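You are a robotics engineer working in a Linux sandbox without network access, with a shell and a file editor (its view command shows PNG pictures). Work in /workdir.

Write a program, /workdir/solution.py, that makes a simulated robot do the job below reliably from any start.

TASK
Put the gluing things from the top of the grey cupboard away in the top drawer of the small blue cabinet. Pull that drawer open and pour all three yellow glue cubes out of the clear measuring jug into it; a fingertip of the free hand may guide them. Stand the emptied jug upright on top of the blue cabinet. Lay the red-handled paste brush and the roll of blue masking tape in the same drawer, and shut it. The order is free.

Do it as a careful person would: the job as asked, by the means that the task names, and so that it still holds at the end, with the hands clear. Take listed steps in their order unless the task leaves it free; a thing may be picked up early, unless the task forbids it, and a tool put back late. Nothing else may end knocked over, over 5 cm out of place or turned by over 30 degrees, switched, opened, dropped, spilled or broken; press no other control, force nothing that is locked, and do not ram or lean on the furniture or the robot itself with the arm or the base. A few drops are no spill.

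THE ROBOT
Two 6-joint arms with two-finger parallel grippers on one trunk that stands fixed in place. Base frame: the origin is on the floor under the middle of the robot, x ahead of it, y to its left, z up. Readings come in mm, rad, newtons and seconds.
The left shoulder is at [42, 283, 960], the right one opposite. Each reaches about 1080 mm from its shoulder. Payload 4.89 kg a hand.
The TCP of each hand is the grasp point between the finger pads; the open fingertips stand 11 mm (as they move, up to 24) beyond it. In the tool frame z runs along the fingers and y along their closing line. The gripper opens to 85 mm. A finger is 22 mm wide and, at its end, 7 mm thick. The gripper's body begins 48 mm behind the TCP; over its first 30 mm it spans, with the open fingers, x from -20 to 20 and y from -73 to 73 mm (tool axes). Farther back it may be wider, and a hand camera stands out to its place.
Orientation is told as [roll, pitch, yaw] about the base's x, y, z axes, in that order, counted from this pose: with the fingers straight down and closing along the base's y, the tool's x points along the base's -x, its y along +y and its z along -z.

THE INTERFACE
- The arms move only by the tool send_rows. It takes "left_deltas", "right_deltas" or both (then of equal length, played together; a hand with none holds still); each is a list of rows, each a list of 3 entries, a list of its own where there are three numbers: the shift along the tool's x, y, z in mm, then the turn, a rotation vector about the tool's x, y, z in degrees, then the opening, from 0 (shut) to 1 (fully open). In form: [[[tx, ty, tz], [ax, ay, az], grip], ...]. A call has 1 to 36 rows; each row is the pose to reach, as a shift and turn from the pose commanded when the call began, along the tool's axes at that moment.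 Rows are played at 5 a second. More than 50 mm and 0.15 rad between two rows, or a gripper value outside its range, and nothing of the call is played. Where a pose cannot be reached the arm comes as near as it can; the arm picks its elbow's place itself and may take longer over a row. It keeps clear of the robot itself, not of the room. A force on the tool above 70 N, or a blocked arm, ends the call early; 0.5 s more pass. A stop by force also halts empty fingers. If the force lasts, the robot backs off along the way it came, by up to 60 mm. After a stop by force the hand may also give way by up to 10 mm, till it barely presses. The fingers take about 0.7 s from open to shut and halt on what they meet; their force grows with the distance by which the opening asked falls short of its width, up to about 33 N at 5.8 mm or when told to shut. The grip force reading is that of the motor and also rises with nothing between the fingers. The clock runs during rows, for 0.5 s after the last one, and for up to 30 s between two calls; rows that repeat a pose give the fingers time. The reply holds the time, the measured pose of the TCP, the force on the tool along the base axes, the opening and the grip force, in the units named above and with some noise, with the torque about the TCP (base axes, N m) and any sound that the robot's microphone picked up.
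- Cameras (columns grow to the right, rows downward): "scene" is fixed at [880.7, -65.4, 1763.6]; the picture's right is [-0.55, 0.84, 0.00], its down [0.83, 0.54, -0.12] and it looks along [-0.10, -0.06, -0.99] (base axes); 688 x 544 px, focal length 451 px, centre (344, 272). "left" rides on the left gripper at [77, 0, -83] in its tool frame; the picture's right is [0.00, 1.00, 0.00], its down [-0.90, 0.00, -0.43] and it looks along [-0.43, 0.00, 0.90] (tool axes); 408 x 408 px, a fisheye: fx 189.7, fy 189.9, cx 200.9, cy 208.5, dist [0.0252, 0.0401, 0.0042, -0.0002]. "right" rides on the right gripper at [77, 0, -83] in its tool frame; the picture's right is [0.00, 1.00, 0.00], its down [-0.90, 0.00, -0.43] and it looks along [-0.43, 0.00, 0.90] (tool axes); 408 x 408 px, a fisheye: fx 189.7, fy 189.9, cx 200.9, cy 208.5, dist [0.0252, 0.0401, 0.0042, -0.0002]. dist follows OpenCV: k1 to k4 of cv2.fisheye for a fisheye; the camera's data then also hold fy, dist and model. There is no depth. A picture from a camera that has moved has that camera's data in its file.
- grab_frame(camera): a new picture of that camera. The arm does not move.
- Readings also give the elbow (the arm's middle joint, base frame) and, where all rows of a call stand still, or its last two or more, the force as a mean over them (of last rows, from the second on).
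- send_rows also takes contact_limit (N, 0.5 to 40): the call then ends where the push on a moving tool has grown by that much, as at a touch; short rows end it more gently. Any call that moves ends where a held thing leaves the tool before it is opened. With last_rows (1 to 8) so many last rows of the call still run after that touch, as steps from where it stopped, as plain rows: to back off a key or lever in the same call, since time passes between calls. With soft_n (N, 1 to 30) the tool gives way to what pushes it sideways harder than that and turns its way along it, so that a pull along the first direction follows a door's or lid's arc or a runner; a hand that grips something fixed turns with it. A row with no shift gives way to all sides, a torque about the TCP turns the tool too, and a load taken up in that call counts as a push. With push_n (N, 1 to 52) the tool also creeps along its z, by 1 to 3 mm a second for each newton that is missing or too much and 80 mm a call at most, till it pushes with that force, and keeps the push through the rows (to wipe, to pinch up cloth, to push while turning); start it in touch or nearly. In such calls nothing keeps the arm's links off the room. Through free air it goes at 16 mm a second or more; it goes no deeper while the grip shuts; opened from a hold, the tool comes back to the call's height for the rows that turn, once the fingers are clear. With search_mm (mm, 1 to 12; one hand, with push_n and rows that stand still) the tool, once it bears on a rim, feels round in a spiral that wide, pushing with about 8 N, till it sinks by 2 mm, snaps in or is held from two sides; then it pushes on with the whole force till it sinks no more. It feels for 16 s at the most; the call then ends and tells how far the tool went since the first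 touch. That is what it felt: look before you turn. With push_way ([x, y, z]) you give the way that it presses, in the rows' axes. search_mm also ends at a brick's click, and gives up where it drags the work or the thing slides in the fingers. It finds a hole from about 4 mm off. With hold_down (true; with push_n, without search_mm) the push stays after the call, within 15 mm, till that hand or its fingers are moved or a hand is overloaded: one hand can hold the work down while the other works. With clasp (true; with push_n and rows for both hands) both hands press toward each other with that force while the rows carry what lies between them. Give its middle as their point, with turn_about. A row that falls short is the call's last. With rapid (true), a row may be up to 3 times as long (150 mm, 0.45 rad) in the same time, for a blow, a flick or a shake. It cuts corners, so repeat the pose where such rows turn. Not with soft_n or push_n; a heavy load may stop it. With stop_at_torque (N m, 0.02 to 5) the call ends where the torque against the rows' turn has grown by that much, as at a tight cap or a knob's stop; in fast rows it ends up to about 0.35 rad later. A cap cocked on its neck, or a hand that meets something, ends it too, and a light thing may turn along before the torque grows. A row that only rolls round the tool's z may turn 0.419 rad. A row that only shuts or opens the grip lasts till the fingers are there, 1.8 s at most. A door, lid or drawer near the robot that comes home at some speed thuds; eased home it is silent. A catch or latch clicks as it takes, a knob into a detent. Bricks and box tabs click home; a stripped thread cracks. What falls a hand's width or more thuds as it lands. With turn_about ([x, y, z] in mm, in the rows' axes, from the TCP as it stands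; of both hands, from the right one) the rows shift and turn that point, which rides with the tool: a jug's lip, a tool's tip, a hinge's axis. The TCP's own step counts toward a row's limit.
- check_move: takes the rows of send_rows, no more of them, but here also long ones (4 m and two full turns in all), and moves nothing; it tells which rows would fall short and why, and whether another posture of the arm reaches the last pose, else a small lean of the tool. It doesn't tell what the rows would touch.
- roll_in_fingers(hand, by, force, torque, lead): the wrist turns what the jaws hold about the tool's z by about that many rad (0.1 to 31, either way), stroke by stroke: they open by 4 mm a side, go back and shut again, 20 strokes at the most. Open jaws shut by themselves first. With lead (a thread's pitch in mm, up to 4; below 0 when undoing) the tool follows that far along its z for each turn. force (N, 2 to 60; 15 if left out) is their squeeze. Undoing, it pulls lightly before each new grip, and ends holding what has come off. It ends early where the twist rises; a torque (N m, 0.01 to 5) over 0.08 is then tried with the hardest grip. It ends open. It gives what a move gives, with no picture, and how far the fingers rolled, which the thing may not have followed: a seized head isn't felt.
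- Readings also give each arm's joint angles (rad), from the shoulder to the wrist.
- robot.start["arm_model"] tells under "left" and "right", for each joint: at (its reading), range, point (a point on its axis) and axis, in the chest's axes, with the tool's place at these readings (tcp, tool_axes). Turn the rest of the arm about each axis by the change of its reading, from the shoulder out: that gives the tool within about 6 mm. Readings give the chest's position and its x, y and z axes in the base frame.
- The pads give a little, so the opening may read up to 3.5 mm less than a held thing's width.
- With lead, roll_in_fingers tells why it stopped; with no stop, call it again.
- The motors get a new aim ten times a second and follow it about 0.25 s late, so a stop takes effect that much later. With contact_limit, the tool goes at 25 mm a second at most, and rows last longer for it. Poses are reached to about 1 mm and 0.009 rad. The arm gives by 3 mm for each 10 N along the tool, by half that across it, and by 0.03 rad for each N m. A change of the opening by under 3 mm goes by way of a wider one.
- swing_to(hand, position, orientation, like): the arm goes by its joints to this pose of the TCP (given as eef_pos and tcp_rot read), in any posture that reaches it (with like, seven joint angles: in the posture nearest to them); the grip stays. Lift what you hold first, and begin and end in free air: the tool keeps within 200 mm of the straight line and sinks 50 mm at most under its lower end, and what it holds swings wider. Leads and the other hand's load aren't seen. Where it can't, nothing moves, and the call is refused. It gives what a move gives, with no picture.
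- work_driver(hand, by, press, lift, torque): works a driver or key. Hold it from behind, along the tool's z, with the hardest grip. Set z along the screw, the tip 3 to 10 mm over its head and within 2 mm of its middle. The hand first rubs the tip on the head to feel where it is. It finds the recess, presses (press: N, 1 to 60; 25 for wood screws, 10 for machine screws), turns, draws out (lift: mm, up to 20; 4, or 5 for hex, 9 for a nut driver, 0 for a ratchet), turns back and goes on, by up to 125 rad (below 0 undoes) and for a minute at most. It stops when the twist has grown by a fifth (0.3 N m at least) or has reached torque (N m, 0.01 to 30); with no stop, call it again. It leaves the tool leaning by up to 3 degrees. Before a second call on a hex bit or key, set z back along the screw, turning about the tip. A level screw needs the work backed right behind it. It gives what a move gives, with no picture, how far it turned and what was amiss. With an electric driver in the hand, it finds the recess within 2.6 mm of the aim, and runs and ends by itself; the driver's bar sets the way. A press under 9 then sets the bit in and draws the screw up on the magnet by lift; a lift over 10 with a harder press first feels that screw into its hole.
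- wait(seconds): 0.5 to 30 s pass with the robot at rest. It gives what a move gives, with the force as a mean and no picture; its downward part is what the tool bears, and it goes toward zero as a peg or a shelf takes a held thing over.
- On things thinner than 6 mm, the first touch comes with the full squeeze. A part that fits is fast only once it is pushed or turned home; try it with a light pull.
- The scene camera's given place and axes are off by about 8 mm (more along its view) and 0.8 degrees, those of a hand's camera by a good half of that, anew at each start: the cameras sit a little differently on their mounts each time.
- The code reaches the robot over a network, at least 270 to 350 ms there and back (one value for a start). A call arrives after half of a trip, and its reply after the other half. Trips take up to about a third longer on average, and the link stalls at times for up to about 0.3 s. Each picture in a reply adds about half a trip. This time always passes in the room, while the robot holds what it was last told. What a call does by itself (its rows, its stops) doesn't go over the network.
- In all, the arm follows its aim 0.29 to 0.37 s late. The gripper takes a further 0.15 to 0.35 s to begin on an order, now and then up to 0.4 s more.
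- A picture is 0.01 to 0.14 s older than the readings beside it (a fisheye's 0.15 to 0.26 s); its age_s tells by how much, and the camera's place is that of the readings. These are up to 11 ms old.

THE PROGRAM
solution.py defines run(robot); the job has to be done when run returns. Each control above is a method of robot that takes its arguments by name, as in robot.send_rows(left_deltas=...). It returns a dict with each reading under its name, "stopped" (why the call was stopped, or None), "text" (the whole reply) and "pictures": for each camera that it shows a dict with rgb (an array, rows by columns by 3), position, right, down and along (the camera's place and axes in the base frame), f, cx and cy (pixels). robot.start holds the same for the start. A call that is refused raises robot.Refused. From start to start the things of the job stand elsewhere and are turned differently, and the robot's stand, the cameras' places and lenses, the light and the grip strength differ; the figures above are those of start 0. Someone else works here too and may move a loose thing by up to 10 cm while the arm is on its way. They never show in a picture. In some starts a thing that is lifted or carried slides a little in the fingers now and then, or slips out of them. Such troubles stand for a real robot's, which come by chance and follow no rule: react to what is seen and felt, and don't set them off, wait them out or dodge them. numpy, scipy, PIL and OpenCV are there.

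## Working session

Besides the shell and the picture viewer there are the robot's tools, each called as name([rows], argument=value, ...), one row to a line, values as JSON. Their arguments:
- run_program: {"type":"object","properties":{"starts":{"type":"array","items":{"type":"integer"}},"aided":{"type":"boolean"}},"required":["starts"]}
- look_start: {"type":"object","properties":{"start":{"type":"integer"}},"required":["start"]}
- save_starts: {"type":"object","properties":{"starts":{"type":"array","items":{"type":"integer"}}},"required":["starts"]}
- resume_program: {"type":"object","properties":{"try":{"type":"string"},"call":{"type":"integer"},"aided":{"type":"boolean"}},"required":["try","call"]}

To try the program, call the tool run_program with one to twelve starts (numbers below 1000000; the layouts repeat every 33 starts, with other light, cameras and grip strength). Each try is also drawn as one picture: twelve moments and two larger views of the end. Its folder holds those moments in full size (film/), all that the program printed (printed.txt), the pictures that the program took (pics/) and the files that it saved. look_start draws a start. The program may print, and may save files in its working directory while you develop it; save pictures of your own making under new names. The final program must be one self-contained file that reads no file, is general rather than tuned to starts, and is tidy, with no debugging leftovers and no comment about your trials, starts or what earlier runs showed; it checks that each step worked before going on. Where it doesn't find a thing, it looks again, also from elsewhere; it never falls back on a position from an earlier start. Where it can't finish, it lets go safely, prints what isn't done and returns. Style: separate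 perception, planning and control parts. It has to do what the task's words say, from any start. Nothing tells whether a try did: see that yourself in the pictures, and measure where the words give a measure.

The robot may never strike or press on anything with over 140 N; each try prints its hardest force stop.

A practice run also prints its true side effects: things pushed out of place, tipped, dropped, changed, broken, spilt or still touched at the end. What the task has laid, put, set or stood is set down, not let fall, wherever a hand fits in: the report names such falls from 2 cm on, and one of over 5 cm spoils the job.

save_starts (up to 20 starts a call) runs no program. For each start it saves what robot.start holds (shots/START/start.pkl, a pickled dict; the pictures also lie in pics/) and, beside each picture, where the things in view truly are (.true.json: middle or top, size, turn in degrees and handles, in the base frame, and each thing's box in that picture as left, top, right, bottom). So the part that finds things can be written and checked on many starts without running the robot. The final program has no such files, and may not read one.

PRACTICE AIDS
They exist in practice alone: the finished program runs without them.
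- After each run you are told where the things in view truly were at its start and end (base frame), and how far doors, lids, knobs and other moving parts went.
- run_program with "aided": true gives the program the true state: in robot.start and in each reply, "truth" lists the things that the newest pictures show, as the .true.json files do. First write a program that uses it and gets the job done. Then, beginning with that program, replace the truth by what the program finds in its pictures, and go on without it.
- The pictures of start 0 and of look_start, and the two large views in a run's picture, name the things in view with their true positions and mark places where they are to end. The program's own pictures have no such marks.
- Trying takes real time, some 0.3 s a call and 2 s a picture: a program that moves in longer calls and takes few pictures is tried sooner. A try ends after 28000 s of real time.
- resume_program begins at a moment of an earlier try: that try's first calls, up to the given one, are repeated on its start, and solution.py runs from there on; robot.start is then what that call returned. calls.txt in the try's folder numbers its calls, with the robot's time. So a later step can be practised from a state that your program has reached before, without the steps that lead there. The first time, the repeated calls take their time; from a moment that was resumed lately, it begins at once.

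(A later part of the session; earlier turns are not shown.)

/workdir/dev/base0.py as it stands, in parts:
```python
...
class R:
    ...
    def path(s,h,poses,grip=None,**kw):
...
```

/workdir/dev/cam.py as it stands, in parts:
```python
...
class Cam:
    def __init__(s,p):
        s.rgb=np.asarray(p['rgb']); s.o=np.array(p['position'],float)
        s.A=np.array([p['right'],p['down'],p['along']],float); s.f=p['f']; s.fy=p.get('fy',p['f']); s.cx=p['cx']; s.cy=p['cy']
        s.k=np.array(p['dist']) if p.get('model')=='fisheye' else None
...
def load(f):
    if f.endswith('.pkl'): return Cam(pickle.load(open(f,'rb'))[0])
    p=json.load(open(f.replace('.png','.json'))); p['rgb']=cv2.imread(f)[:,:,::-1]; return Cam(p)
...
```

View /workdir/dev/m.png

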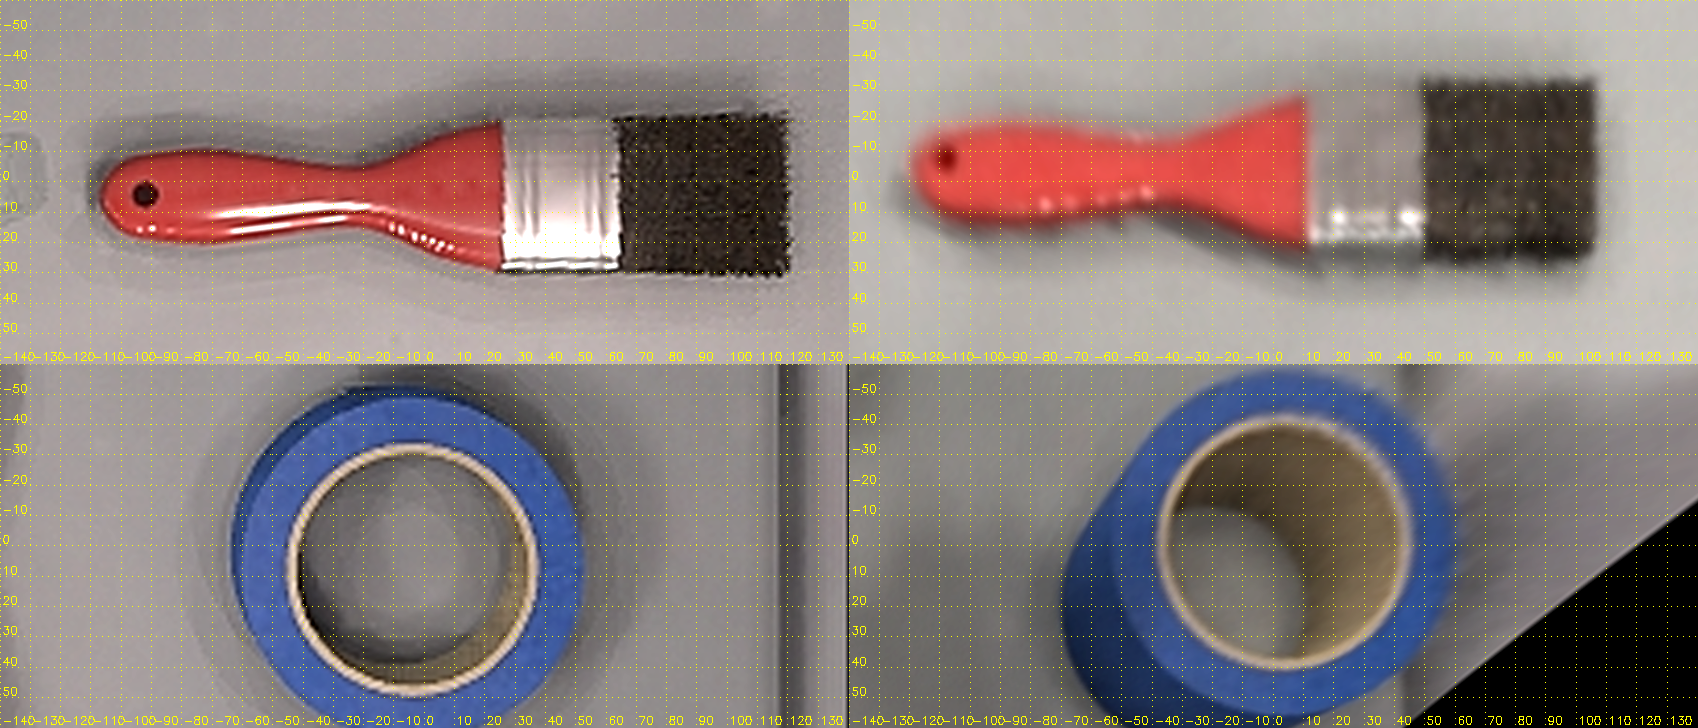

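```bash
cd /workdir; cat > src/a_head.py <<'E'
"""Puts the gluing things away in the top drawer of the blue cabinet.

The parts are: geometry, perception (pictures to poses), planning (poses to
collision-free paths) and control (paths to robot calls, and the job itself).
Lengths are in mm, angles in rad, poses are 4x4 matrices in the base frame.
"""
import itertools
import math
from dataclasses import dataclass, field
from functools import cached_property

import cv2
import numpy as np
from scipy.sparse.csgraph import dijkstra
from scipy.spatial.transform import Rotation

DEG = math.pi / 180
HANDS = ("left", "right")

# Furniture. The cabinet's frame lies on the floor under its middle, x into it.
CABINET_DEPTH, CABINET_WIDTH, CABINET_TOP = 400.0, 280.0, 620.0
CABINET_FRONT = -CABINET_DEPTH / 2
CUPBOARD_TOP = 800.0
CUPBOARD_X, CUPBOARD_Y = (-220.0, 205.0), (-1028.0, -218.0)
WALL_X = 208.0

# The top drawer, shut, in the cabinet's frame.
BAR_X, BAR_Z, BAR_THICKNESS = -240.0, 552.0, 12.0
PANEL_THICKNESS, PANEL_HALF_WIDTH, PANEL_BOTTOM, PANEL_TOP = 15.0, 117.0, 502.0, 596.0
DRAWER_FLOOR, DRAWER_RIM = 516.0, 575.0
DRAWER_HALF_WIDTH, DRAWER_LENGTH = 100.0, 342.0

# Loose things. Their frames lie in the middle of their foot.
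TAPE_RADIUS, TAPE_CORE_RADIUS, TAPE_HOLE_RADIUS, TAPE_HEIGHT = 56.0, 41.0, 38.0, 25.0
# Brush: x runs from the handle to the bristles; (x, half width) along the handle.
BRUSH_HANDLE = ((-110, 0), (-105, 9), (-95, 13), (-80, 14.5), (-60, 13), (-35, 9.5),
                (-20, 12), (0, 19), (18, 24.5))
BRUSH_FERRULE_END, BRUSH_END, BRUSH_HALF_WIDTH, BRUSH_HEIGHT = 56.0, 110.0, 25.5, 17.0
# Jug: x runs from the handle to the spout.
JUG_HEIGHT, JUG_RIM_RADIUS, JUG_FOOT_RADIUS, JUG_LIP = 145.0, 60.0, 50.0, 76.0
STRAP_X, STRAP_WIDTH, STRAP_THICKNESS, STRAP_BOTTOM, STRAP_TOP = -95.0, 22.0, 9.5, 32.0, 136.0
CUBE_SIDE, CUBE_HEIGHT, CUBE_COUNT = 32.0, 24.0, 3

# Gripper.
FULL_OPENING, PAD_HALF_WIDTH, PAD_LENGTH = 85.0, 11.0, 37.0


class Setback(Exception):
    """A step did not work out; the text tells which."""


# ======================================================================
# Geometry
# ======================================================================

def shift(x=0.0, y=0.0, z=0.0):
    """Translations; the arguments may be arrays."""
    x, y, z = np.broadcast_arrays(x, y, z)
    poses = np.tile(np.eye(4), x.shape + (1, 1))
    poses[..., :3, 3] = np.stack([x, y, z], -1)
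    return poses


def turn(axis, angle):
    """Rotations about "x", "y" or "z"; the angle may be an array."""
    angle = np.asarray(angle, float)
    i, j = {"x": (1, 2), "y": (2, 0), "z": (0, 1)}[axis]
    poses = np.tile(np.eye(4), angle.shape + (1, 1))
    poses[..., i, i] = poses[..., j, j] = np.cos(angle)
    poses[..., j, i], poses[..., i, j] = np.sin(angle), -np.sin(angle)
    return poses


def level(x, y, z, yaw):
    """Upright poses."""
    return shift(x, y, z) @ turn("z", yaw)


def inverse(poses):
    return np.linalg.inv(poses)


def transform(poses, points):
    """Carries points (..., m, 3) from the frames poses (..., 4, 4) to the base."""
    return np.asarray(points, float) @ np.swapaxes(poses[..., :3, :3], -1, -2) + poses[..., None, :3, 3]


def place_of(poses):
    return poses[..., :3, 3]


def yaw_of(poses):
    return np.arctan2(poses[..., 1, 0], poses[..., 0, 0])


def wrapped(angle):
    return (angle + math.pi) % (2 * math.pi) - math.pi


def unit(vectors):
    return vectors / (np.linalg.norm(vectors, axis=-1, keepdims=True) + 1e-9)


def dot(a, b):
    return (a * b).sum(-1)


def grid(*axes):
    """All combinations of the values given, one to a row."""
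    return np.stack(np.meshgrid(*axes, indexing="ij"), -1).reshape(-1, len(axes)).astype(float)


def span(low, high, step):
    """Values from low to high, both included, at most step apart."""
    return np.linspace(low, high, max(1, math.ceil(abs(high - low) / step)) + 1)


def circle(radius, z, count):
    angles = np.arange(count) * 2 * math.pi / count
    return np.stack([radius * np.cos(angles), radius * np.sin(angles), np.full(count, z)], -1)


def gap(a, b):
    """Distance and angle between two poses."""
    angle = Rotation.from_matrix(a[:3, :3].T @ b[:3, :3]).magnitude()
    return float(np.linalg.norm(place_of(a) - place_of(b))), float(angle)


def straight(a, b, step, step_angle=0.1):
    """Poses on the straight way from a (left out) to b."""
    distance, angle = gap(a, b)
    count = max(1, math.ceil(distance / step), math.ceil(angle / step_angle))
    parts = np.arange(1, count + 1)[:, None] / count
    rotation = Rotation.from_matrix(a[:3, :3].T @ b[:3, :3]).as_rotvec()
    poses = np.tile(np.eye(4), (count, 1, 1))
    poses[:, :3, :3] = a[:3, :3] @ Rotation.from_rotvec(parts * rotation).as_matrix()
    poses[:, :3, 3] = place_of(a) + parts * (place_of(b) - place_of(a))
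    return poses


def fingertip(width):
    """How far the fingertips stand beyond the TCP at this opening."""
    return math.sqrt(57.2 ** 2 - (width / 2 - 5.1) ** 2) - 32.3


FINGERS_DOWN = turn("y", math.pi)

E
cat > src/b_perception.py <<'E'

# ======================================================================
# Perception
# ======================================================================

def ramp(values, low, high):
    return np.clip((values - low) / (high - low), 0, 1).astype(np.float32)


class Camera:
    """One picture, with its projection and its maps of colour evidence (0 to 1)."""

    def __init__(self, picture, offset=(0.0, 0.0, 0.0)):
        self.rgb = np.asarray(picture["rgb"], np.float32)
        self.axes = np.array([picture["right"], picture["down"], picture["along"]], float)
        self.position = np.array(picture["position"], float) + np.asarray(offset) @ self.axes
        self.focal = np.array([picture["f"], picture.get("fy", picture["f"])], float)
        self.centre = np.array([picture["cx"], picture["cy"]], float)
        self.distortion = picture["dist"] if picture.get("model") == "fisheye" else None

    def project(self, points):
        local = (points - self.position) @ self.axes.T
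        if self.distortion is None:
            scale = 1 / np.maximum(local[..., 2], 1e-3)
        else:
            radius = np.hypot(local[..., 0], local[..., 1]) + 1e-9
            angle = np.arctan2(radius, local[..., 2])
            scale = angle * np.polyval([*self.distortion[::-1], 1], angle ** 2) / radius
        return self.centre + self.focal * local[..., :2] * scale[..., None]

    def sample(self, image, points):
        """Values of a map where these base points appear; 0 outside the picture."""
        pixels = np.clip(self.project(points), -9, 9999).astype(np.float32)
        flat = pixels.reshape(-1, pixels.shape[-2], 2)
        parts = [cv2.remap(image, flat[k:k + 30000], None, cv2.INTER_LINEAR) for k in range(0, len(flat), 30000)]
        return np.concatenate(parts).reshape(pixels.shape[:-1])

    @cached_property
    def _logs(self):
        """Logarithms of the three channels, with the colour cast taken out."""
        logs = np.log(cv2.GaussianBlur(self.rgb, (0, 0), 0.7) + 8)
        tint = logs - logs.mean(-1, keepdims=True)
        greyish = (np.ptp(logs, axis=-1) < 0.25) & (self.rgb.mean(-1) > 70)
        if greyish.sum() > 2000:
            logs = logs - np.median(tint[greyish], axis=0)
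        return np.moveaxis(logs, -1, 0)

    @cached_property
    def brightness(self):
        return self._logs.mean(0).astype(np.float32)

    @cached_property
    def blue(self):
        r, g, b = self._logs
        return ramp(np.minimum(b - r - 0.12, 1.6 * (b - g - 0.08)), 0.05, 0.45)

    @cached_property
    def red(self):
        r, g, b = self._logs
        return ramp(np.minimum(r - g, r - b) - np.maximum(g - b - 0.15, 0), 0.2, 0.7)

    @cached_property
    def yellow(self):
        r, g, b = self._logs
        return ramp(g - b - 1.5 * np.abs(r - g - 0.06), 0.1, 0.3)


class Outline:
    """Points on a thing's edges. Each counts where just one of its two faces is seen."""

    def __init__(self, points, tangents, outward, first, second):
        self.points, self.tangents, self.outward, self.first, self.second = (
            np.array(part, float) for part in np.broadcast_arrays(points, tangents, outward, first, second))

    def __add__(self, other):
        return Outline(*(np.concatenate(pair) for pair in zip(vars(self).values(), vars(other).values())))

    @staticmethod
    def edge(points, first, second):
        first, second = np.broadcast_arrays(np.asarray(first, float), np.asarray(second, float))
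        return Outline(points, np.cross(first, second), first + second, first, second)

    @staticmethod
    def border(corners, normal, step):
        """A flat patch; its corners run anticlockwise about the normal, the last side is left open."""
        corners, normal = np.array(corners, float), np.array(normal, float)
        parts = []
        for a, b in zip(corners[:-1], corners[1:]):
            count = max(1, round(np.linalg.norm(b - a) / step))
            points = a + (np.arange(count)[:, None] + 0.5) / count * (b - a)
            parts.append(Outline(points, unit(b - a), np.cross(unit(b - a), normal), normal, -normal))
        return sum(parts[1:], parts[0])

    @staticmethod
    def box(low, high, step):
        """The upper and the upright edges of a box."""
        bounds, axes, parts = np.array([low, high], float), np.eye(3), []
        for along in range(3):
            i, j = (along + 1) % 3, (along + 2) % 3
            for a, b in itertools.product((0, 1), repeat=2):
                if (i, a) == (2, 0) or (j, b) == (2, 0):
                    continue
                marks = span(bounds[0, along], bounds[1, along], step)
                points = (bounds[a, i] * axes[i] + bounds[b, j] * axes[j]
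                          + (marks[:-1] + marks[1:])[:, None] / 2 * axes[along])
                parts.append(Outline.edge(points, (2 * a - 1) * axes[i], (2 * b - 1) * axes[j]))
        return sum(parts[1:], parts[0])

    def _seen_from(self, camera, poses):
        """For each pose and point: whether it counts, and a step of one pixel outward."""
        view = transform(inverse(poses), camera.position[None]) - self.points
        counts = (dot(view, self.first) > 0) != (dot(view, self.second) > 0)
        across = unit(np.cross(self.tangents, view))
        across *= np.sign(dot(across, self.outward))[..., None]
        return counts, across * np.linalg.norm(view, axis=-1, keepdims=True) / camera.focal[0]

    def contrast(self, camera, image, poses, pixels=0.0, width=0.0):
        """Mean of inside minus outside, taken this many pixels plus mm from the outline."""
        counts, across = self._seen_from(camera, poses)
        across = pixels * across + width * unit(across)
        inside = camera.sample(image, transform(poses, self.points - across))
        outside_points = transform(poses, self.points + across)
        framed = camera.sample(np.ones_like(image), outside_points) > 0.99
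        steps = np.clip(inside - camera.sample(image, outside_points), -1, 1)
        return (steps * counts * framed).sum(-1) / np.maximum(counts.sum(-1), 1)


def climb(score, start, steps, rounds=3):
    """Searches ever finer grids for the values with the best score; gives both."""
    best, steps = np.array(start, float), np.array(steps, float)
    offsets = grid(*[np.arange(-2, 3)] * len(best))
    for _ in range(rounds):
        values = best + offsets * steps
        scores = score(values)
        best, steps = values[np.argmax(scores)], steps / 2.5
    return best, float(scores.max())


def climb_level(score, pose, step, step_angle, rounds=3):
    """Like climb, for the place and yaw of an upright thing."""
    def poses(values):
        return pose @ level(values[..., 0], values[..., 1], 0, values[..., 2])
    best, value = climb(lambda values: score(poses(values)), (0, 0, 0), (step, step, step_angle), rounds)
    return poses(best), value


def hand_camera_offset(picture, tool):
    """Where a hand's camera truly sits, from the pads of its open fingers (camera axes)."""
    camera = Camera(picture)
    tip, sides = fingertip(FULL_OPENING), []
    for side in (-1, 1):
        corners = [(-1, tip - PAD_LENGTH), (-1, tip), (1, tip), (1, tip - PAD_LENGTH)][::side]
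        sides.append(Outline.border([(x * PAD_HALF_WIDTH, side * FULL_OPENING / 2, z) for x, z in corners],
                                    (0, side, 0), 1.5))
    pads = sides[0] + sides[1]

    def score(offsets):
        poses = shift(*(-offsets @ camera.axes).T) @ tool
        return pads.contrast(camera, -2 * camera.brightness, poses, pixels=1.5)

    offsets = grid(*[span(-12, 12, 1.5)] * 3)
    offset, value = climb(score, offsets[np.argmax(score(offsets))], (0.7, 0.7, 0.7), 2)
    return offset if value > 0.25 else np.zeros(3)


class Area:
    """A level rectangle in some frame, onto which pictures are laid out like a map."""
    CELL = 2.5

    def __init__(self, frame, xs, ys, z):
        self.frame, self.xs, self.ys, self.z = frame, xs, ys, z
        self.x, self.y = np.arange(*xs, self.CELL), np.arange(*ys, self.CELL)

    def map(self, camera, image, height):
        points = transform(self.frame, grid(self.x, self.y, [self.z + height]))
        return camera.sample(image, points.reshape(len(self.x), len(self.y), 3))

    def pose(self, row, column, yaw=0.0):
        return self.frame @ level(self.xs[0] + row * self.CELL, self.ys[0] + column * self.CELL, self.z, yaw)

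    def contains(self, pose, margin=0.0):
        x, y, z = place_of(inverse(self.frame) @ pose)
        return (self.xs[0] + margin <= x <= self.xs[1] - margin and self.ys[0] + margin <= y <= self.ys[1] - margin
                and abs(z - self.z) < 40)

    def match(self, layers, reach, yaws=(0.0,)):
        """Best pose and score for pairs of a map and a function that weighs places on the thing."""
        marks = np.arange(-round(reach / self.CELL), round(reach / self.CELL) + 1) * self.CELL
        x, y = np.meshgrid(marks, marks, indexing="ij")
        best = (-np.inf, None)
        for yaw in yaws:
            along, across = x * math.cos(yaw) + y * math.sin(yaw), y * math.cos(yaw) - x * math.sin(yaw)
            total = 0
            for image, weigh in layers:
                kernel = weigh(along, across).astype(np.float32)
                total = total + cv2.filter2D(image, -1, kernel / kernel.clip(0).sum(), borderType=cv2.BORDER_CONSTANT)
            row, column = np.unravel_index(np.argmax(total), total.shape)
            if total[row, column] > best[0]:
                best = (float(total[row, column]), self.pose(row, column, yaw))
        return best[1], best[0] / len(layers)


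def cabinet_outline(step):
    return Outline.box((CABINET_FRONT, -CABINET_WIDTH / 2, 60), (-CABINET_FRONT, CABINET_WIDTH / 2, CABINET_TOP), step)


def refine_cabinet(cameras, pose):
    """The cabinet's pose near the one given, and how well its outline fits."""
    outline = cabinet_outline(20)
    for step, angle, pixels, width in ((10, 2 * DEG, 1, 14), (3, 0.7 * DEG, 2, 3), (1, 0.3 * DEG, 1.5, 0)):
        pose, value = climb_level(
            lambda poses: sum(outline.contrast(c, c.blue, poses, pixels, width) for c in cameras) / len(cameras),
            pose, step, angle, 2)
    return pose, value


def find_cabinet(cameras):
    """The pose of the blue cabinet, its front toward the robot, or None."""
    floor = Area(np.eye(4), (0, 1500), (-1200, 1200), CABINET_TOP)
    blue = sum(floor.map(camera, camera.blue, 0) for camera in cameras)
    seed, _ = floor.match([(blue, lambda x, y: np.hypot(x, y) < CABINET_WIDTH / 2)], CABINET_WIDTH / 2)
    x, y, yaw = grid(span(-200, 200, 25), span(-200, 200, 25), np.arange(-90, 90, 9) * DEG).T
    poses = seed @ level(x, y, -CABINET_TOP, yaw + math.atan2(seed[1, 3], seed[0, 3]))
    outline = cabinet_outline(110)
    scores = sum(outline.contrast(camera, camera.blue, poses, width=30) for camera in cameras)
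    pose, value = refine_cabinet(cameras, poses[np.argmax(scores)])
    if dot(pose[:3, 0], place_of(pose)) < 0:
        pose = pose @ turn("z", math.pi)
    return pose if value > 0.08 else None


def find_tape(camera, area):
    """The pose of the roll of tape lying on this area, or None."""
    def weigh(x, y):
        radius = np.hypot(x, y)
        return (1.0 * (abs(radius - 48.5) < 7.5) - 1.0 * (abs(radius - 31) < 8) - 0.45 * (abs(radius - 78) < 6))

    pose, value = area.match([(area.map(camera, camera.blue, TAPE_HEIGHT), weigh)], 85)
    if value < 0.3:
        return None
    radial = circle(1, 0, 48)
    core = circle(TAPE_CORE_RADIUS, TAPE_HEIGHT, 48)[::-1]
    outline = (Outline.edge(circle(TAPE_RADIUS, TAPE_HEIGHT, 48), (0, 0, 1), radial)
               + Outline.edge(circle(TAPE_RADIUS, 0, 48), (0, 0, -1), radial)
               + Outline.border([*core, core[0]], (0, 0, 1), 6))
    best, value = climb(lambda xy: outline.contrast(camera, camera.blue, pose @ shift(*xy.T), 1.5, 1), (0, 0), (3, 3))
    return pose @ shift(*best) if value > 0.25 else None


def brush_half_width(x):
    return np.interp(x, *zip(*BRUSH_HANDLE, (BRUSH_END, BRUSH_HALF_WIDTH)), left=-99, right=-99)


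def find_brush(camera, area):
    """The pose of the brush lying on this area, or None."""
    shoulder = BRUSH_HANDLE[-1][0]

    def weigh(x, y):
        handle = (abs(y) < brush_half_width(x)) & (x < shoulder)
        around = (abs(y) < 38) & (x > BRUSH_HANDLE[0][0] - 15) & (x < shoulder + 20)
        return 1.0 * handle - 0.6 * (around & ~handle)

    red = area.map(camera, camera.red, BRUSH_HEIGHT / 2)
    pose, value = area.match([(red, weigh)], 130, np.arange(0, 360, 6) * DEG)
    if value < 0.3:
        return None
    corners = [(x, -y, BRUSH_HEIGHT / 2) for x, y in BRUSH_HANDLE]
    corners += [(x, y, BRUSH_HEIGHT / 2) for x, y in BRUSH_HANDLE[::-1]]
    outline = Outline.border(corners, (0, 0, 1), 4)
    pose, value = climb_level(lambda poses: outline.contrast(camera, camera.red, poses, 1.5, 3), pose, 2, 2 * DEG)
    return pose if value > 0.25 else None

E
cat > dev/t_perc.py <<'E'
import sys,glob,pickle,json,time; sys.path.insert(0,'dev')
exec(open('src/a_head.py').read()+open('src/b_perception.py').read())
def tool(d,h):
    T=np.eye(4); T[:3,:3]=Rotation.from_euler('xyz',d[h+'_tcp_rot']).as_matrix(); T[:3,3]=d[h+'_eef_pos']; return T@FINGERS_DOWN
def truth(i):
    T={}
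    for c in ('scene','left','right'):
        for t in json.load(open(f'shots/{i}/pics/000_{c}.true.json'))['things']: T.setdefault(t['name'],t)
    c=T['drawer cabinet top']; o={'cab':level(*c['top'][:2],0,(c['yaw']+90)*DEG)}
    for k,n in (('tape','masking tape'),('brush','paste brush'),('jug','measuring jug')):
        t=T[n]; o[k]=level(*t['centre'][:2],800,t['yaw']*DEG)
    o['jug']=o['jug']@turn('z',math.pi)@shift(15.5,0,0)
    return o
def err(p,t,yaw=True):
    if p is None: return 'None'
    e=inverse(t)@p; return f"({e[0,3]:5.1f},{e[1,3]:5.1f}"+(f",{yaw_of(e)/DEG:5.1f})" if yaw else ")")
if __name__=='__main__':
  for i in sorted(int(p.split('/')[1]) for p in glob.glob('shots/*')):
    d=pickle.load(open(f'shots/{i}/start.pkl','rb')); T=truth(i); t0=time.time()
    off={h:hand_camera_offset(d['pictures'][h],tool(d,h)) for h in HANDS}; t1=time.time()
    cs=[Camera(d['pictures']['scene'])]+[Camera(d['pictures'][h],off[h]) for h in HANDS]
    p=find_cabinet(cs); t2=time.time()
    p2,v=refine_cabinet(cs[1:],p)
    a=Area(T['cab'],(-230,215),CUPBOARD_Y,800)
    print(i,off['left'].round(1),off['right'].round(1),'cab',err(p,T['cab']),err(p2,T['cab']),round(v,2),'tape',err(find_tape(cs[0],a),T['tape'],0),err(find_tape(cs[2],a),T['tape'],0),'brush',err(find_brush(cs[0],a),T['brush']),err(find_brush(cs[2],a),T['brush']),f'{t1-t0:.1f} {t2-t1:.1f} {time.time()-t2:.1f}')
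E
python3 dev/t_perc.py
```

```text
0 [1.1 4.  5.6] [ 0.8 -1.9  6.1] cab (  0.7, -4.0,  0.0) ( -3.4, -4.3,  0.1) 0.58 tape (  1.5,  2.9) ( -2.1, -4.4) brush ( -3.0, -1.1, -0.8) (-94.2, -4.7,167.2) 2.7 3.3 2.1
1 [ 3.4 -1.8 -2.5] [2.6 0.9 0.8] cab (  6.0, -2.8,  0.6) (  0.4, -2.5, -0.1) 0.65 tape (-12.5,  5.1) (  4.1,  2.4) brush (-25.2, -5.6,  1.0) (-91.8, -3.0,171.5) 2.1 2.4 1.6
2 [-3.7 -0.7 -0.8] [ 1.8 -2.2 13.4] cab ( 10.5, -4.3, -0.1) (  4.1, -4.8,  0.3) 0.54 tape ( 17.5,  7.0) None brush (-14.1,-13.1,  0.1) (-10.8,  3.2, -4.7) 2.4 3.4 1.7
3 [-1.2 -1.4 -2.9] [-2.7  2.  -1.8] cab (  0.1, -3.1,  1.2) (  4.8, -5.5,  0.0) 0.63 tape ( 10.0, -3.3) (  7.8, -1.7) brush ( -5.6,-11.4, -0.3) ( -2.6, -4.8,  1.8) 2.8 2.9 1.5
4 [ 0.  -1.8  9.3] [-3.8  0.1  3.7] cab ( -4.1, -6.9,  0.2) ( -2.3, -6.1,  0.6) 0.67 tape (-25.5,-14.8) ( -3.2,  2.0) brush (-17.9,-26.8, -0.2) None 1.8 2.2 2.0
5 [ 2.7 -0.8  3.7] [0.7 2.8 2. ] cab (  0.6,  1.6,  0.2) (  3.4, -0.7, -0.4) 0.62 tape (-10.1, -2.0) (  0.8, -4.4) brush (  2.6,  9.0,  1.3) ( -6.1,  5.9,  0.5) 1.9 2.3 1.5
6 [ 0.  -3.7  1.9] [ 0.4 -1.8  3.1] cab ( -4.4, -3.9, -0.1) ( -0.2, -4.1, -0.0) 0.56 tape (-15.0, -5.5) (  2.3, -8.6) brush ( -6.3,-21.6, -0.7) (  0.5, -3.3,  1.1) 1.8 2.1 1.4
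7 [0.4 1.6 7.4] [-0.7 -0.7  1.9] cab ( -4.6, -8.3,  1.2) ( -2.7,-12.1,  0.1) 0.68 tape (  9.2,  2.0) ( 10.2,  0.2) brush (  3.7, -7.1, -5.1) (  0.5, -8.3, -4.3) 1.7 2.3 1.6
8 [6.  0.9 2.1] [-0.3 -1.8  5.7] cab ( -3.2, -2.8, -0.2) ( -3.1, -2.8, -0.2) 0.62 tape ( -3.1,  4.6) None brush (  1.4,  1.9,  1.1) None 1.7 2.2 1.5
9 [0.8 3.  7.2] [-2.  -4.7 14. ] cab (  5.2,  5.3,  3.5) ( -2.4, -1.8,  0.5) 0.6 tape ( 12.1,-19.4) (  3.2, -0.4) brush ( 12.0, 15.2,  1.5) ( -2.8,  2.9, -0.5) 2.2 2.6 1.6
10 [ 1.8 -2.3 -1.3] [0.  0.3 0.4] cab (-13.8,  6.1, -0.4) (  4.8, -5.4,  0.7) 0.53 tape (-16.6,  8.5) (  8.9,  0.2) brush ( -9.7, 18.3,  1.8) ( -7.2, -4.2, -3.0) 1.9 2.1 1.6
11 [-2.3 -3.7 11.7] [-1.2 -1.4  7.5] cab (  0.9, -0.4,  1.1) (  2.6, -3.2, -0.1) 0.6 tape (  4.3,  5.2) ( -5.7, -3.2) brush (-11.4,  0.0,  1.0) (-94.0, -1.9,175.5) 1.8 2.2 1.6
12 [ 0.  -0.4  6.9] [ 0.3 -1.3 -1.1] cab ( -7.9, -2.7, -0.3) ( -3.3, -1.8, -0.1) 0.61 tape (-14.9,  8.0) None brush (-21.1,  2.5, -1.3) ( -5.2, -5.5, -2.5) 1.7 2.4 1.5
13 [1.5 0.7 8.3] [-3.4 -0.3  3.1] cab (  4.1, -3.3,  0.3) ( -1.6, -2.1,  0.1) 0.67 tape (  4.0,  0.6) ( -3.1,  5.0) brush (-12.8, -2.1,  0.9) None 2.6 2.7 1.5
14 [-2.7 -2.6 11.3] [-0.3  2.4  1.8] cab ( -2.6, -0.6,  0.4) (  2.2, -5.3, -0.5) 0.62 tape ( -0.0,  2.5) (  2.9,  6.0) brush ( -6.8, -3.0, -0.5) ( -9.0, -0.5, -0.8) 1.8 2.5 1.5
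15 [ 1.1 -1.8  4.9] [ 3.   2.8 14. ] cab (  5.4, -3.0,  0.6) ( -0.1, -5.7, -0.2) 0.6 tape ( -0.1, -6.1) (  3.4, -3.1) brush ( -1.8, -7.8, -1.2) (  5.7, -4.7, -0.8) 2.0 2.8 1.4
16 [ 2.1 -3.7  7.6] [ 2.3 -1.7 -3.2] cab ( -0.9,-15.1, -0.8) (  0.1, -9.2, -0.0) 0.62 tape (-20.1,-14.3) ( -5.4,  0.1) brush ( 16.9, -9.1, -0.0) (  0.4, -0.7,  0.9) 1.7 2.4 1.8
17 [-1.9  1.2 -4.9] [3.8 5.6 5.4] cab (  9.9,  0.2,  1.0) ( -1.4, -3.7,  0.2) 0.63 tape ( -5.6, 16.0) (  2.1, -1.1) brush (-15.2,-17.0,  0.8) ( -9.7,  3.3,  1.7) 2.2 2.1 1.4
18 [-1.8 -3.6  4.8] [-4.1  2.3  0.9] cab ( -8.4, -8.0, -0.2) ( -5.4, -5.7,  0.3) 0.61 tape ( -7.4, -2.6) ( -0.2,  0.8) brush ( -4.7, -9.6,  0.3) (-95.7, -0.5,-178.5) 1.7 2.3 1.5
19 [ 1.5 -1.8  8.2] [0.3 2.7 9. ] cab (  3.0, -0.3,  0.5) (  2.7, -4.4, -0.2) 0.63 tape (  7.9,  1.1) (  3.2,  0.7) brush (  6.3,  5.7,  2.0) ( -7.0, -1.7,  2.0) 2.0 2.4 1.5
20 [-3.4  1.2  1.6] [-4.5  0.8 -1.5] cab (  6.9, -2.5,  0.4) (  1.7, -1.3,  0.1) 0.69 tape ( -9.3, -4.9) (  3.6,  0.1) brush (  6.1,  0.2,  0.8) ( -4.8,  3.1, -0.2) 1.7 3.1 1.6
21 [ 7.2  1.6 -0.1] [ 3.3 -3.3 -6.4] cab (  7.1, -5.0,  2.5) (  1.8, -8.9, -0.7) 0.54 tape ( -2.7,  5.3) None brush (-11.2, -4.8, -0.5) ( -4.0,  3.7, -2.5) 1.7 2.2 1.6
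22 [ 5.6 -0.3  8.4] [ 4.5 -2.6  3.7] cab (  3.2, -1.5, -0.9) ( -2.5,  0.5, -0.1) 0.64 tape ( -4.1, 18.3) (  4.4, -6.4) brush ( -0.5,-19.5, -0.3) (-93.6,  4.2,177.2) 1.9 2.2 1.5
23 [2.6 2.3 3.1] [ 2.3  0.5 -6. ] cab ( -4.3, -8.3,  0.7) ( -2.3,-12.4, -0.2) 0.68 tape (  6.8,-11.7) (  3.3,  0.6) brush ( -6.5, 15.9, -1.0) ( -4.3, -0.5, -1.6) 1.9 2.6 2.2
24 [-1.1  2.3  4.4] [-4.2 -2.1  4.8] cab ( -6.4, -5.0,  2.3) ( -3.7, -5.2,  0.2) 0.57 tape (  8.9,  1.3) (  5.5,  5.7) brush (-11.4,  6.8,  0.5) ( -5.3,  4.7, -0.7) 2.0 2.1 1.6
25 [-3.  -4.   6.3] [-1.9  3.9  5.2] cab ( -8.1,  0.2, -0.6) ( -1.3, -0.2, -0.3) 0.61 tape (  9.0,-12.5) ( -2.4, -0.4) brush (-14.7,-17.1, -0.3) ( -3.1, -0.7, -0.5) 2.1 2.2 1.6
26 [5.3 0.4 9.4] [ 2.3  5.3 -2.5] cab (  3.0, -4.0, -0.5) ( -1.7, -8.6,  0.6) 0.71 tape ( -4.3,  2.2) None brush ( -8.5,  4.9,  0.2) (-12.0,  4.2, -0.2) 2.2 2.6 1.6
27 [-0.8 -3.6  5.6] [ 0.4 -0.2  2.6] cab (  7.4,  4.8,  0.5) (  0.2, -0.2,  0.4) 0.48 tape ( 12.1, -5.5) ( -3.8, 10.6) brush None ( -8.1, -0.3, -0.8) 2.0 2.2 1.7
28 [ 1.1 -0.3  2.7] [1.5 0.7 6.8] cab (  2.5,  2.9, -0.1) ( -6.5, -0.7, -0.3) 0.55 tape ( -2.9, -3.5) ( 12.8,  3.4) brush ( -8.0, -6.1,  0.3) None 1.9 2.5 2.0
29 [1.1 0.9 5.4] [4.2 6.1 5.7] cab ( -4.7, -5.9,  0.1) (  4.6, -8.2,  0.4) 0.54 tape (  6.2,  6.0) (  0.3,  3.5) brush (  5.0, -4.7,  0.6) ( -5.4,  2.4,  2.7) 2.1 2.1 1.5
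30 [3.4 2.  3. ] [ 2.6  4.5 11.4] cab (  0.2,-10.6, -1.0) (  0.5, -8.4, -0.1) 0.54 tape (-12.3,  0.7) None brush ( -9.8,  9.7, -1.6) ( -9.3,  5.9,  0.2) 1.7 2.1 1.4
31 [0.7 0.1 4. ] [1.9 6.5 0.1] cab ( 15.0, -4.3, -0.4) (  3.4, -3.6, -0.2) 0.46 tape ( 21.7,  6.2) (  5.2, -3.7) brush None ( -9.0,  4.9, -0.0) 2.0 2.5 1.8
32 [ 1.5 -0.4 -0.8] [-5.6 -7.   2.9] cab ( 27.7, -8.5, -1.6) ( -2.7, -6.3,  0.7) 0.61 tape ( -6.4, 23.1) (  5.1,-10.7) brush (-19.5, 19.8, -0.4) (-93.3,-12.2,174.9) 1.8 2.3 1.4
33 [ 1.5  0.  -1.2] [-2.3  4.6 -1.5] cab (  0.1, -4.2, -0.5) (  2.6, -2.7, -0.2) 0.58 tape ( -7.3, 15.1) (  1.2,  3.9) brush (  3.1, 17.1,  0.3) ( -6.6, -2.5, -2.7) 1.8 2.3 1.4
42 [ 2.6 -2.8 -2.6] [-3.4 -1.8  1.2] cab ( -4.7, -5.4, -0.6) ( -4.5, -5.5, -0.3) 0.62 tape ( 18.4, 18.1) (  2.9,  0.9) brush (-23.1, 17.1,  2.2) ( -3.5,  3.5, -0.2) 1.7 2.1 1.4
48 [ 1.1  1.7 -9.5] [1.2 3.2 7. ] cab (-19.0, -0.2,  3.8) ( -4.2,-12.9, -0.5) 0.59 tape ( -4.5, 13.0) (-15.4,  0.3) brush (-11.8,  8.2,  0.0) (-12.0, -3.5, -1.8) 1.7 2.0 1.4
66 [-3.3 -1.3  5.2] [-1.5  2.3 -0.4] cab ( -5.0, -7.0,  0.2) ( -3.5, -4.9,  0.6) 0.66 tape ( 19.7, 10.6) (  4.0, -0.9) brush ( 13.2, -5.2,  1.0) None 1.6 1.7 1.2
75 [ 3.4 -5.1 -0.4] [0.  0.4 4.6] cab (  7.5, -3.4,  0.8) (  3.2, -1.9,  0.8) 0.69 tape (  1.9,-11.7) (  2.3, -4.8) brush (  8.7,  2.9,  2.2) None 1.7 2.1 1.5
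1000 [-1.9 10.1 12.8] [-1.8  2.7  5. ] cab ( 15.7, -2.3, -0.9) ( -0.5,  2.0,  0.4) 0.59 tape ( 23.8, -3.3) ( -1.6, -0.8) brush (  5.4,-25.0, -0.7) None 1.7 1.9 1.3
5003 [1.5 0.9 8.9] [-1.8  2.3  6.3] cab ( -2.4, -1.7, -0.0) ( -2.9, -3.3, -0.1) 0.64 tape (  5.0,  2.8) (  2.8,  4.2) brush ( -9.9,  0.5, -0.8) None 2.2 2.2 1.4
```

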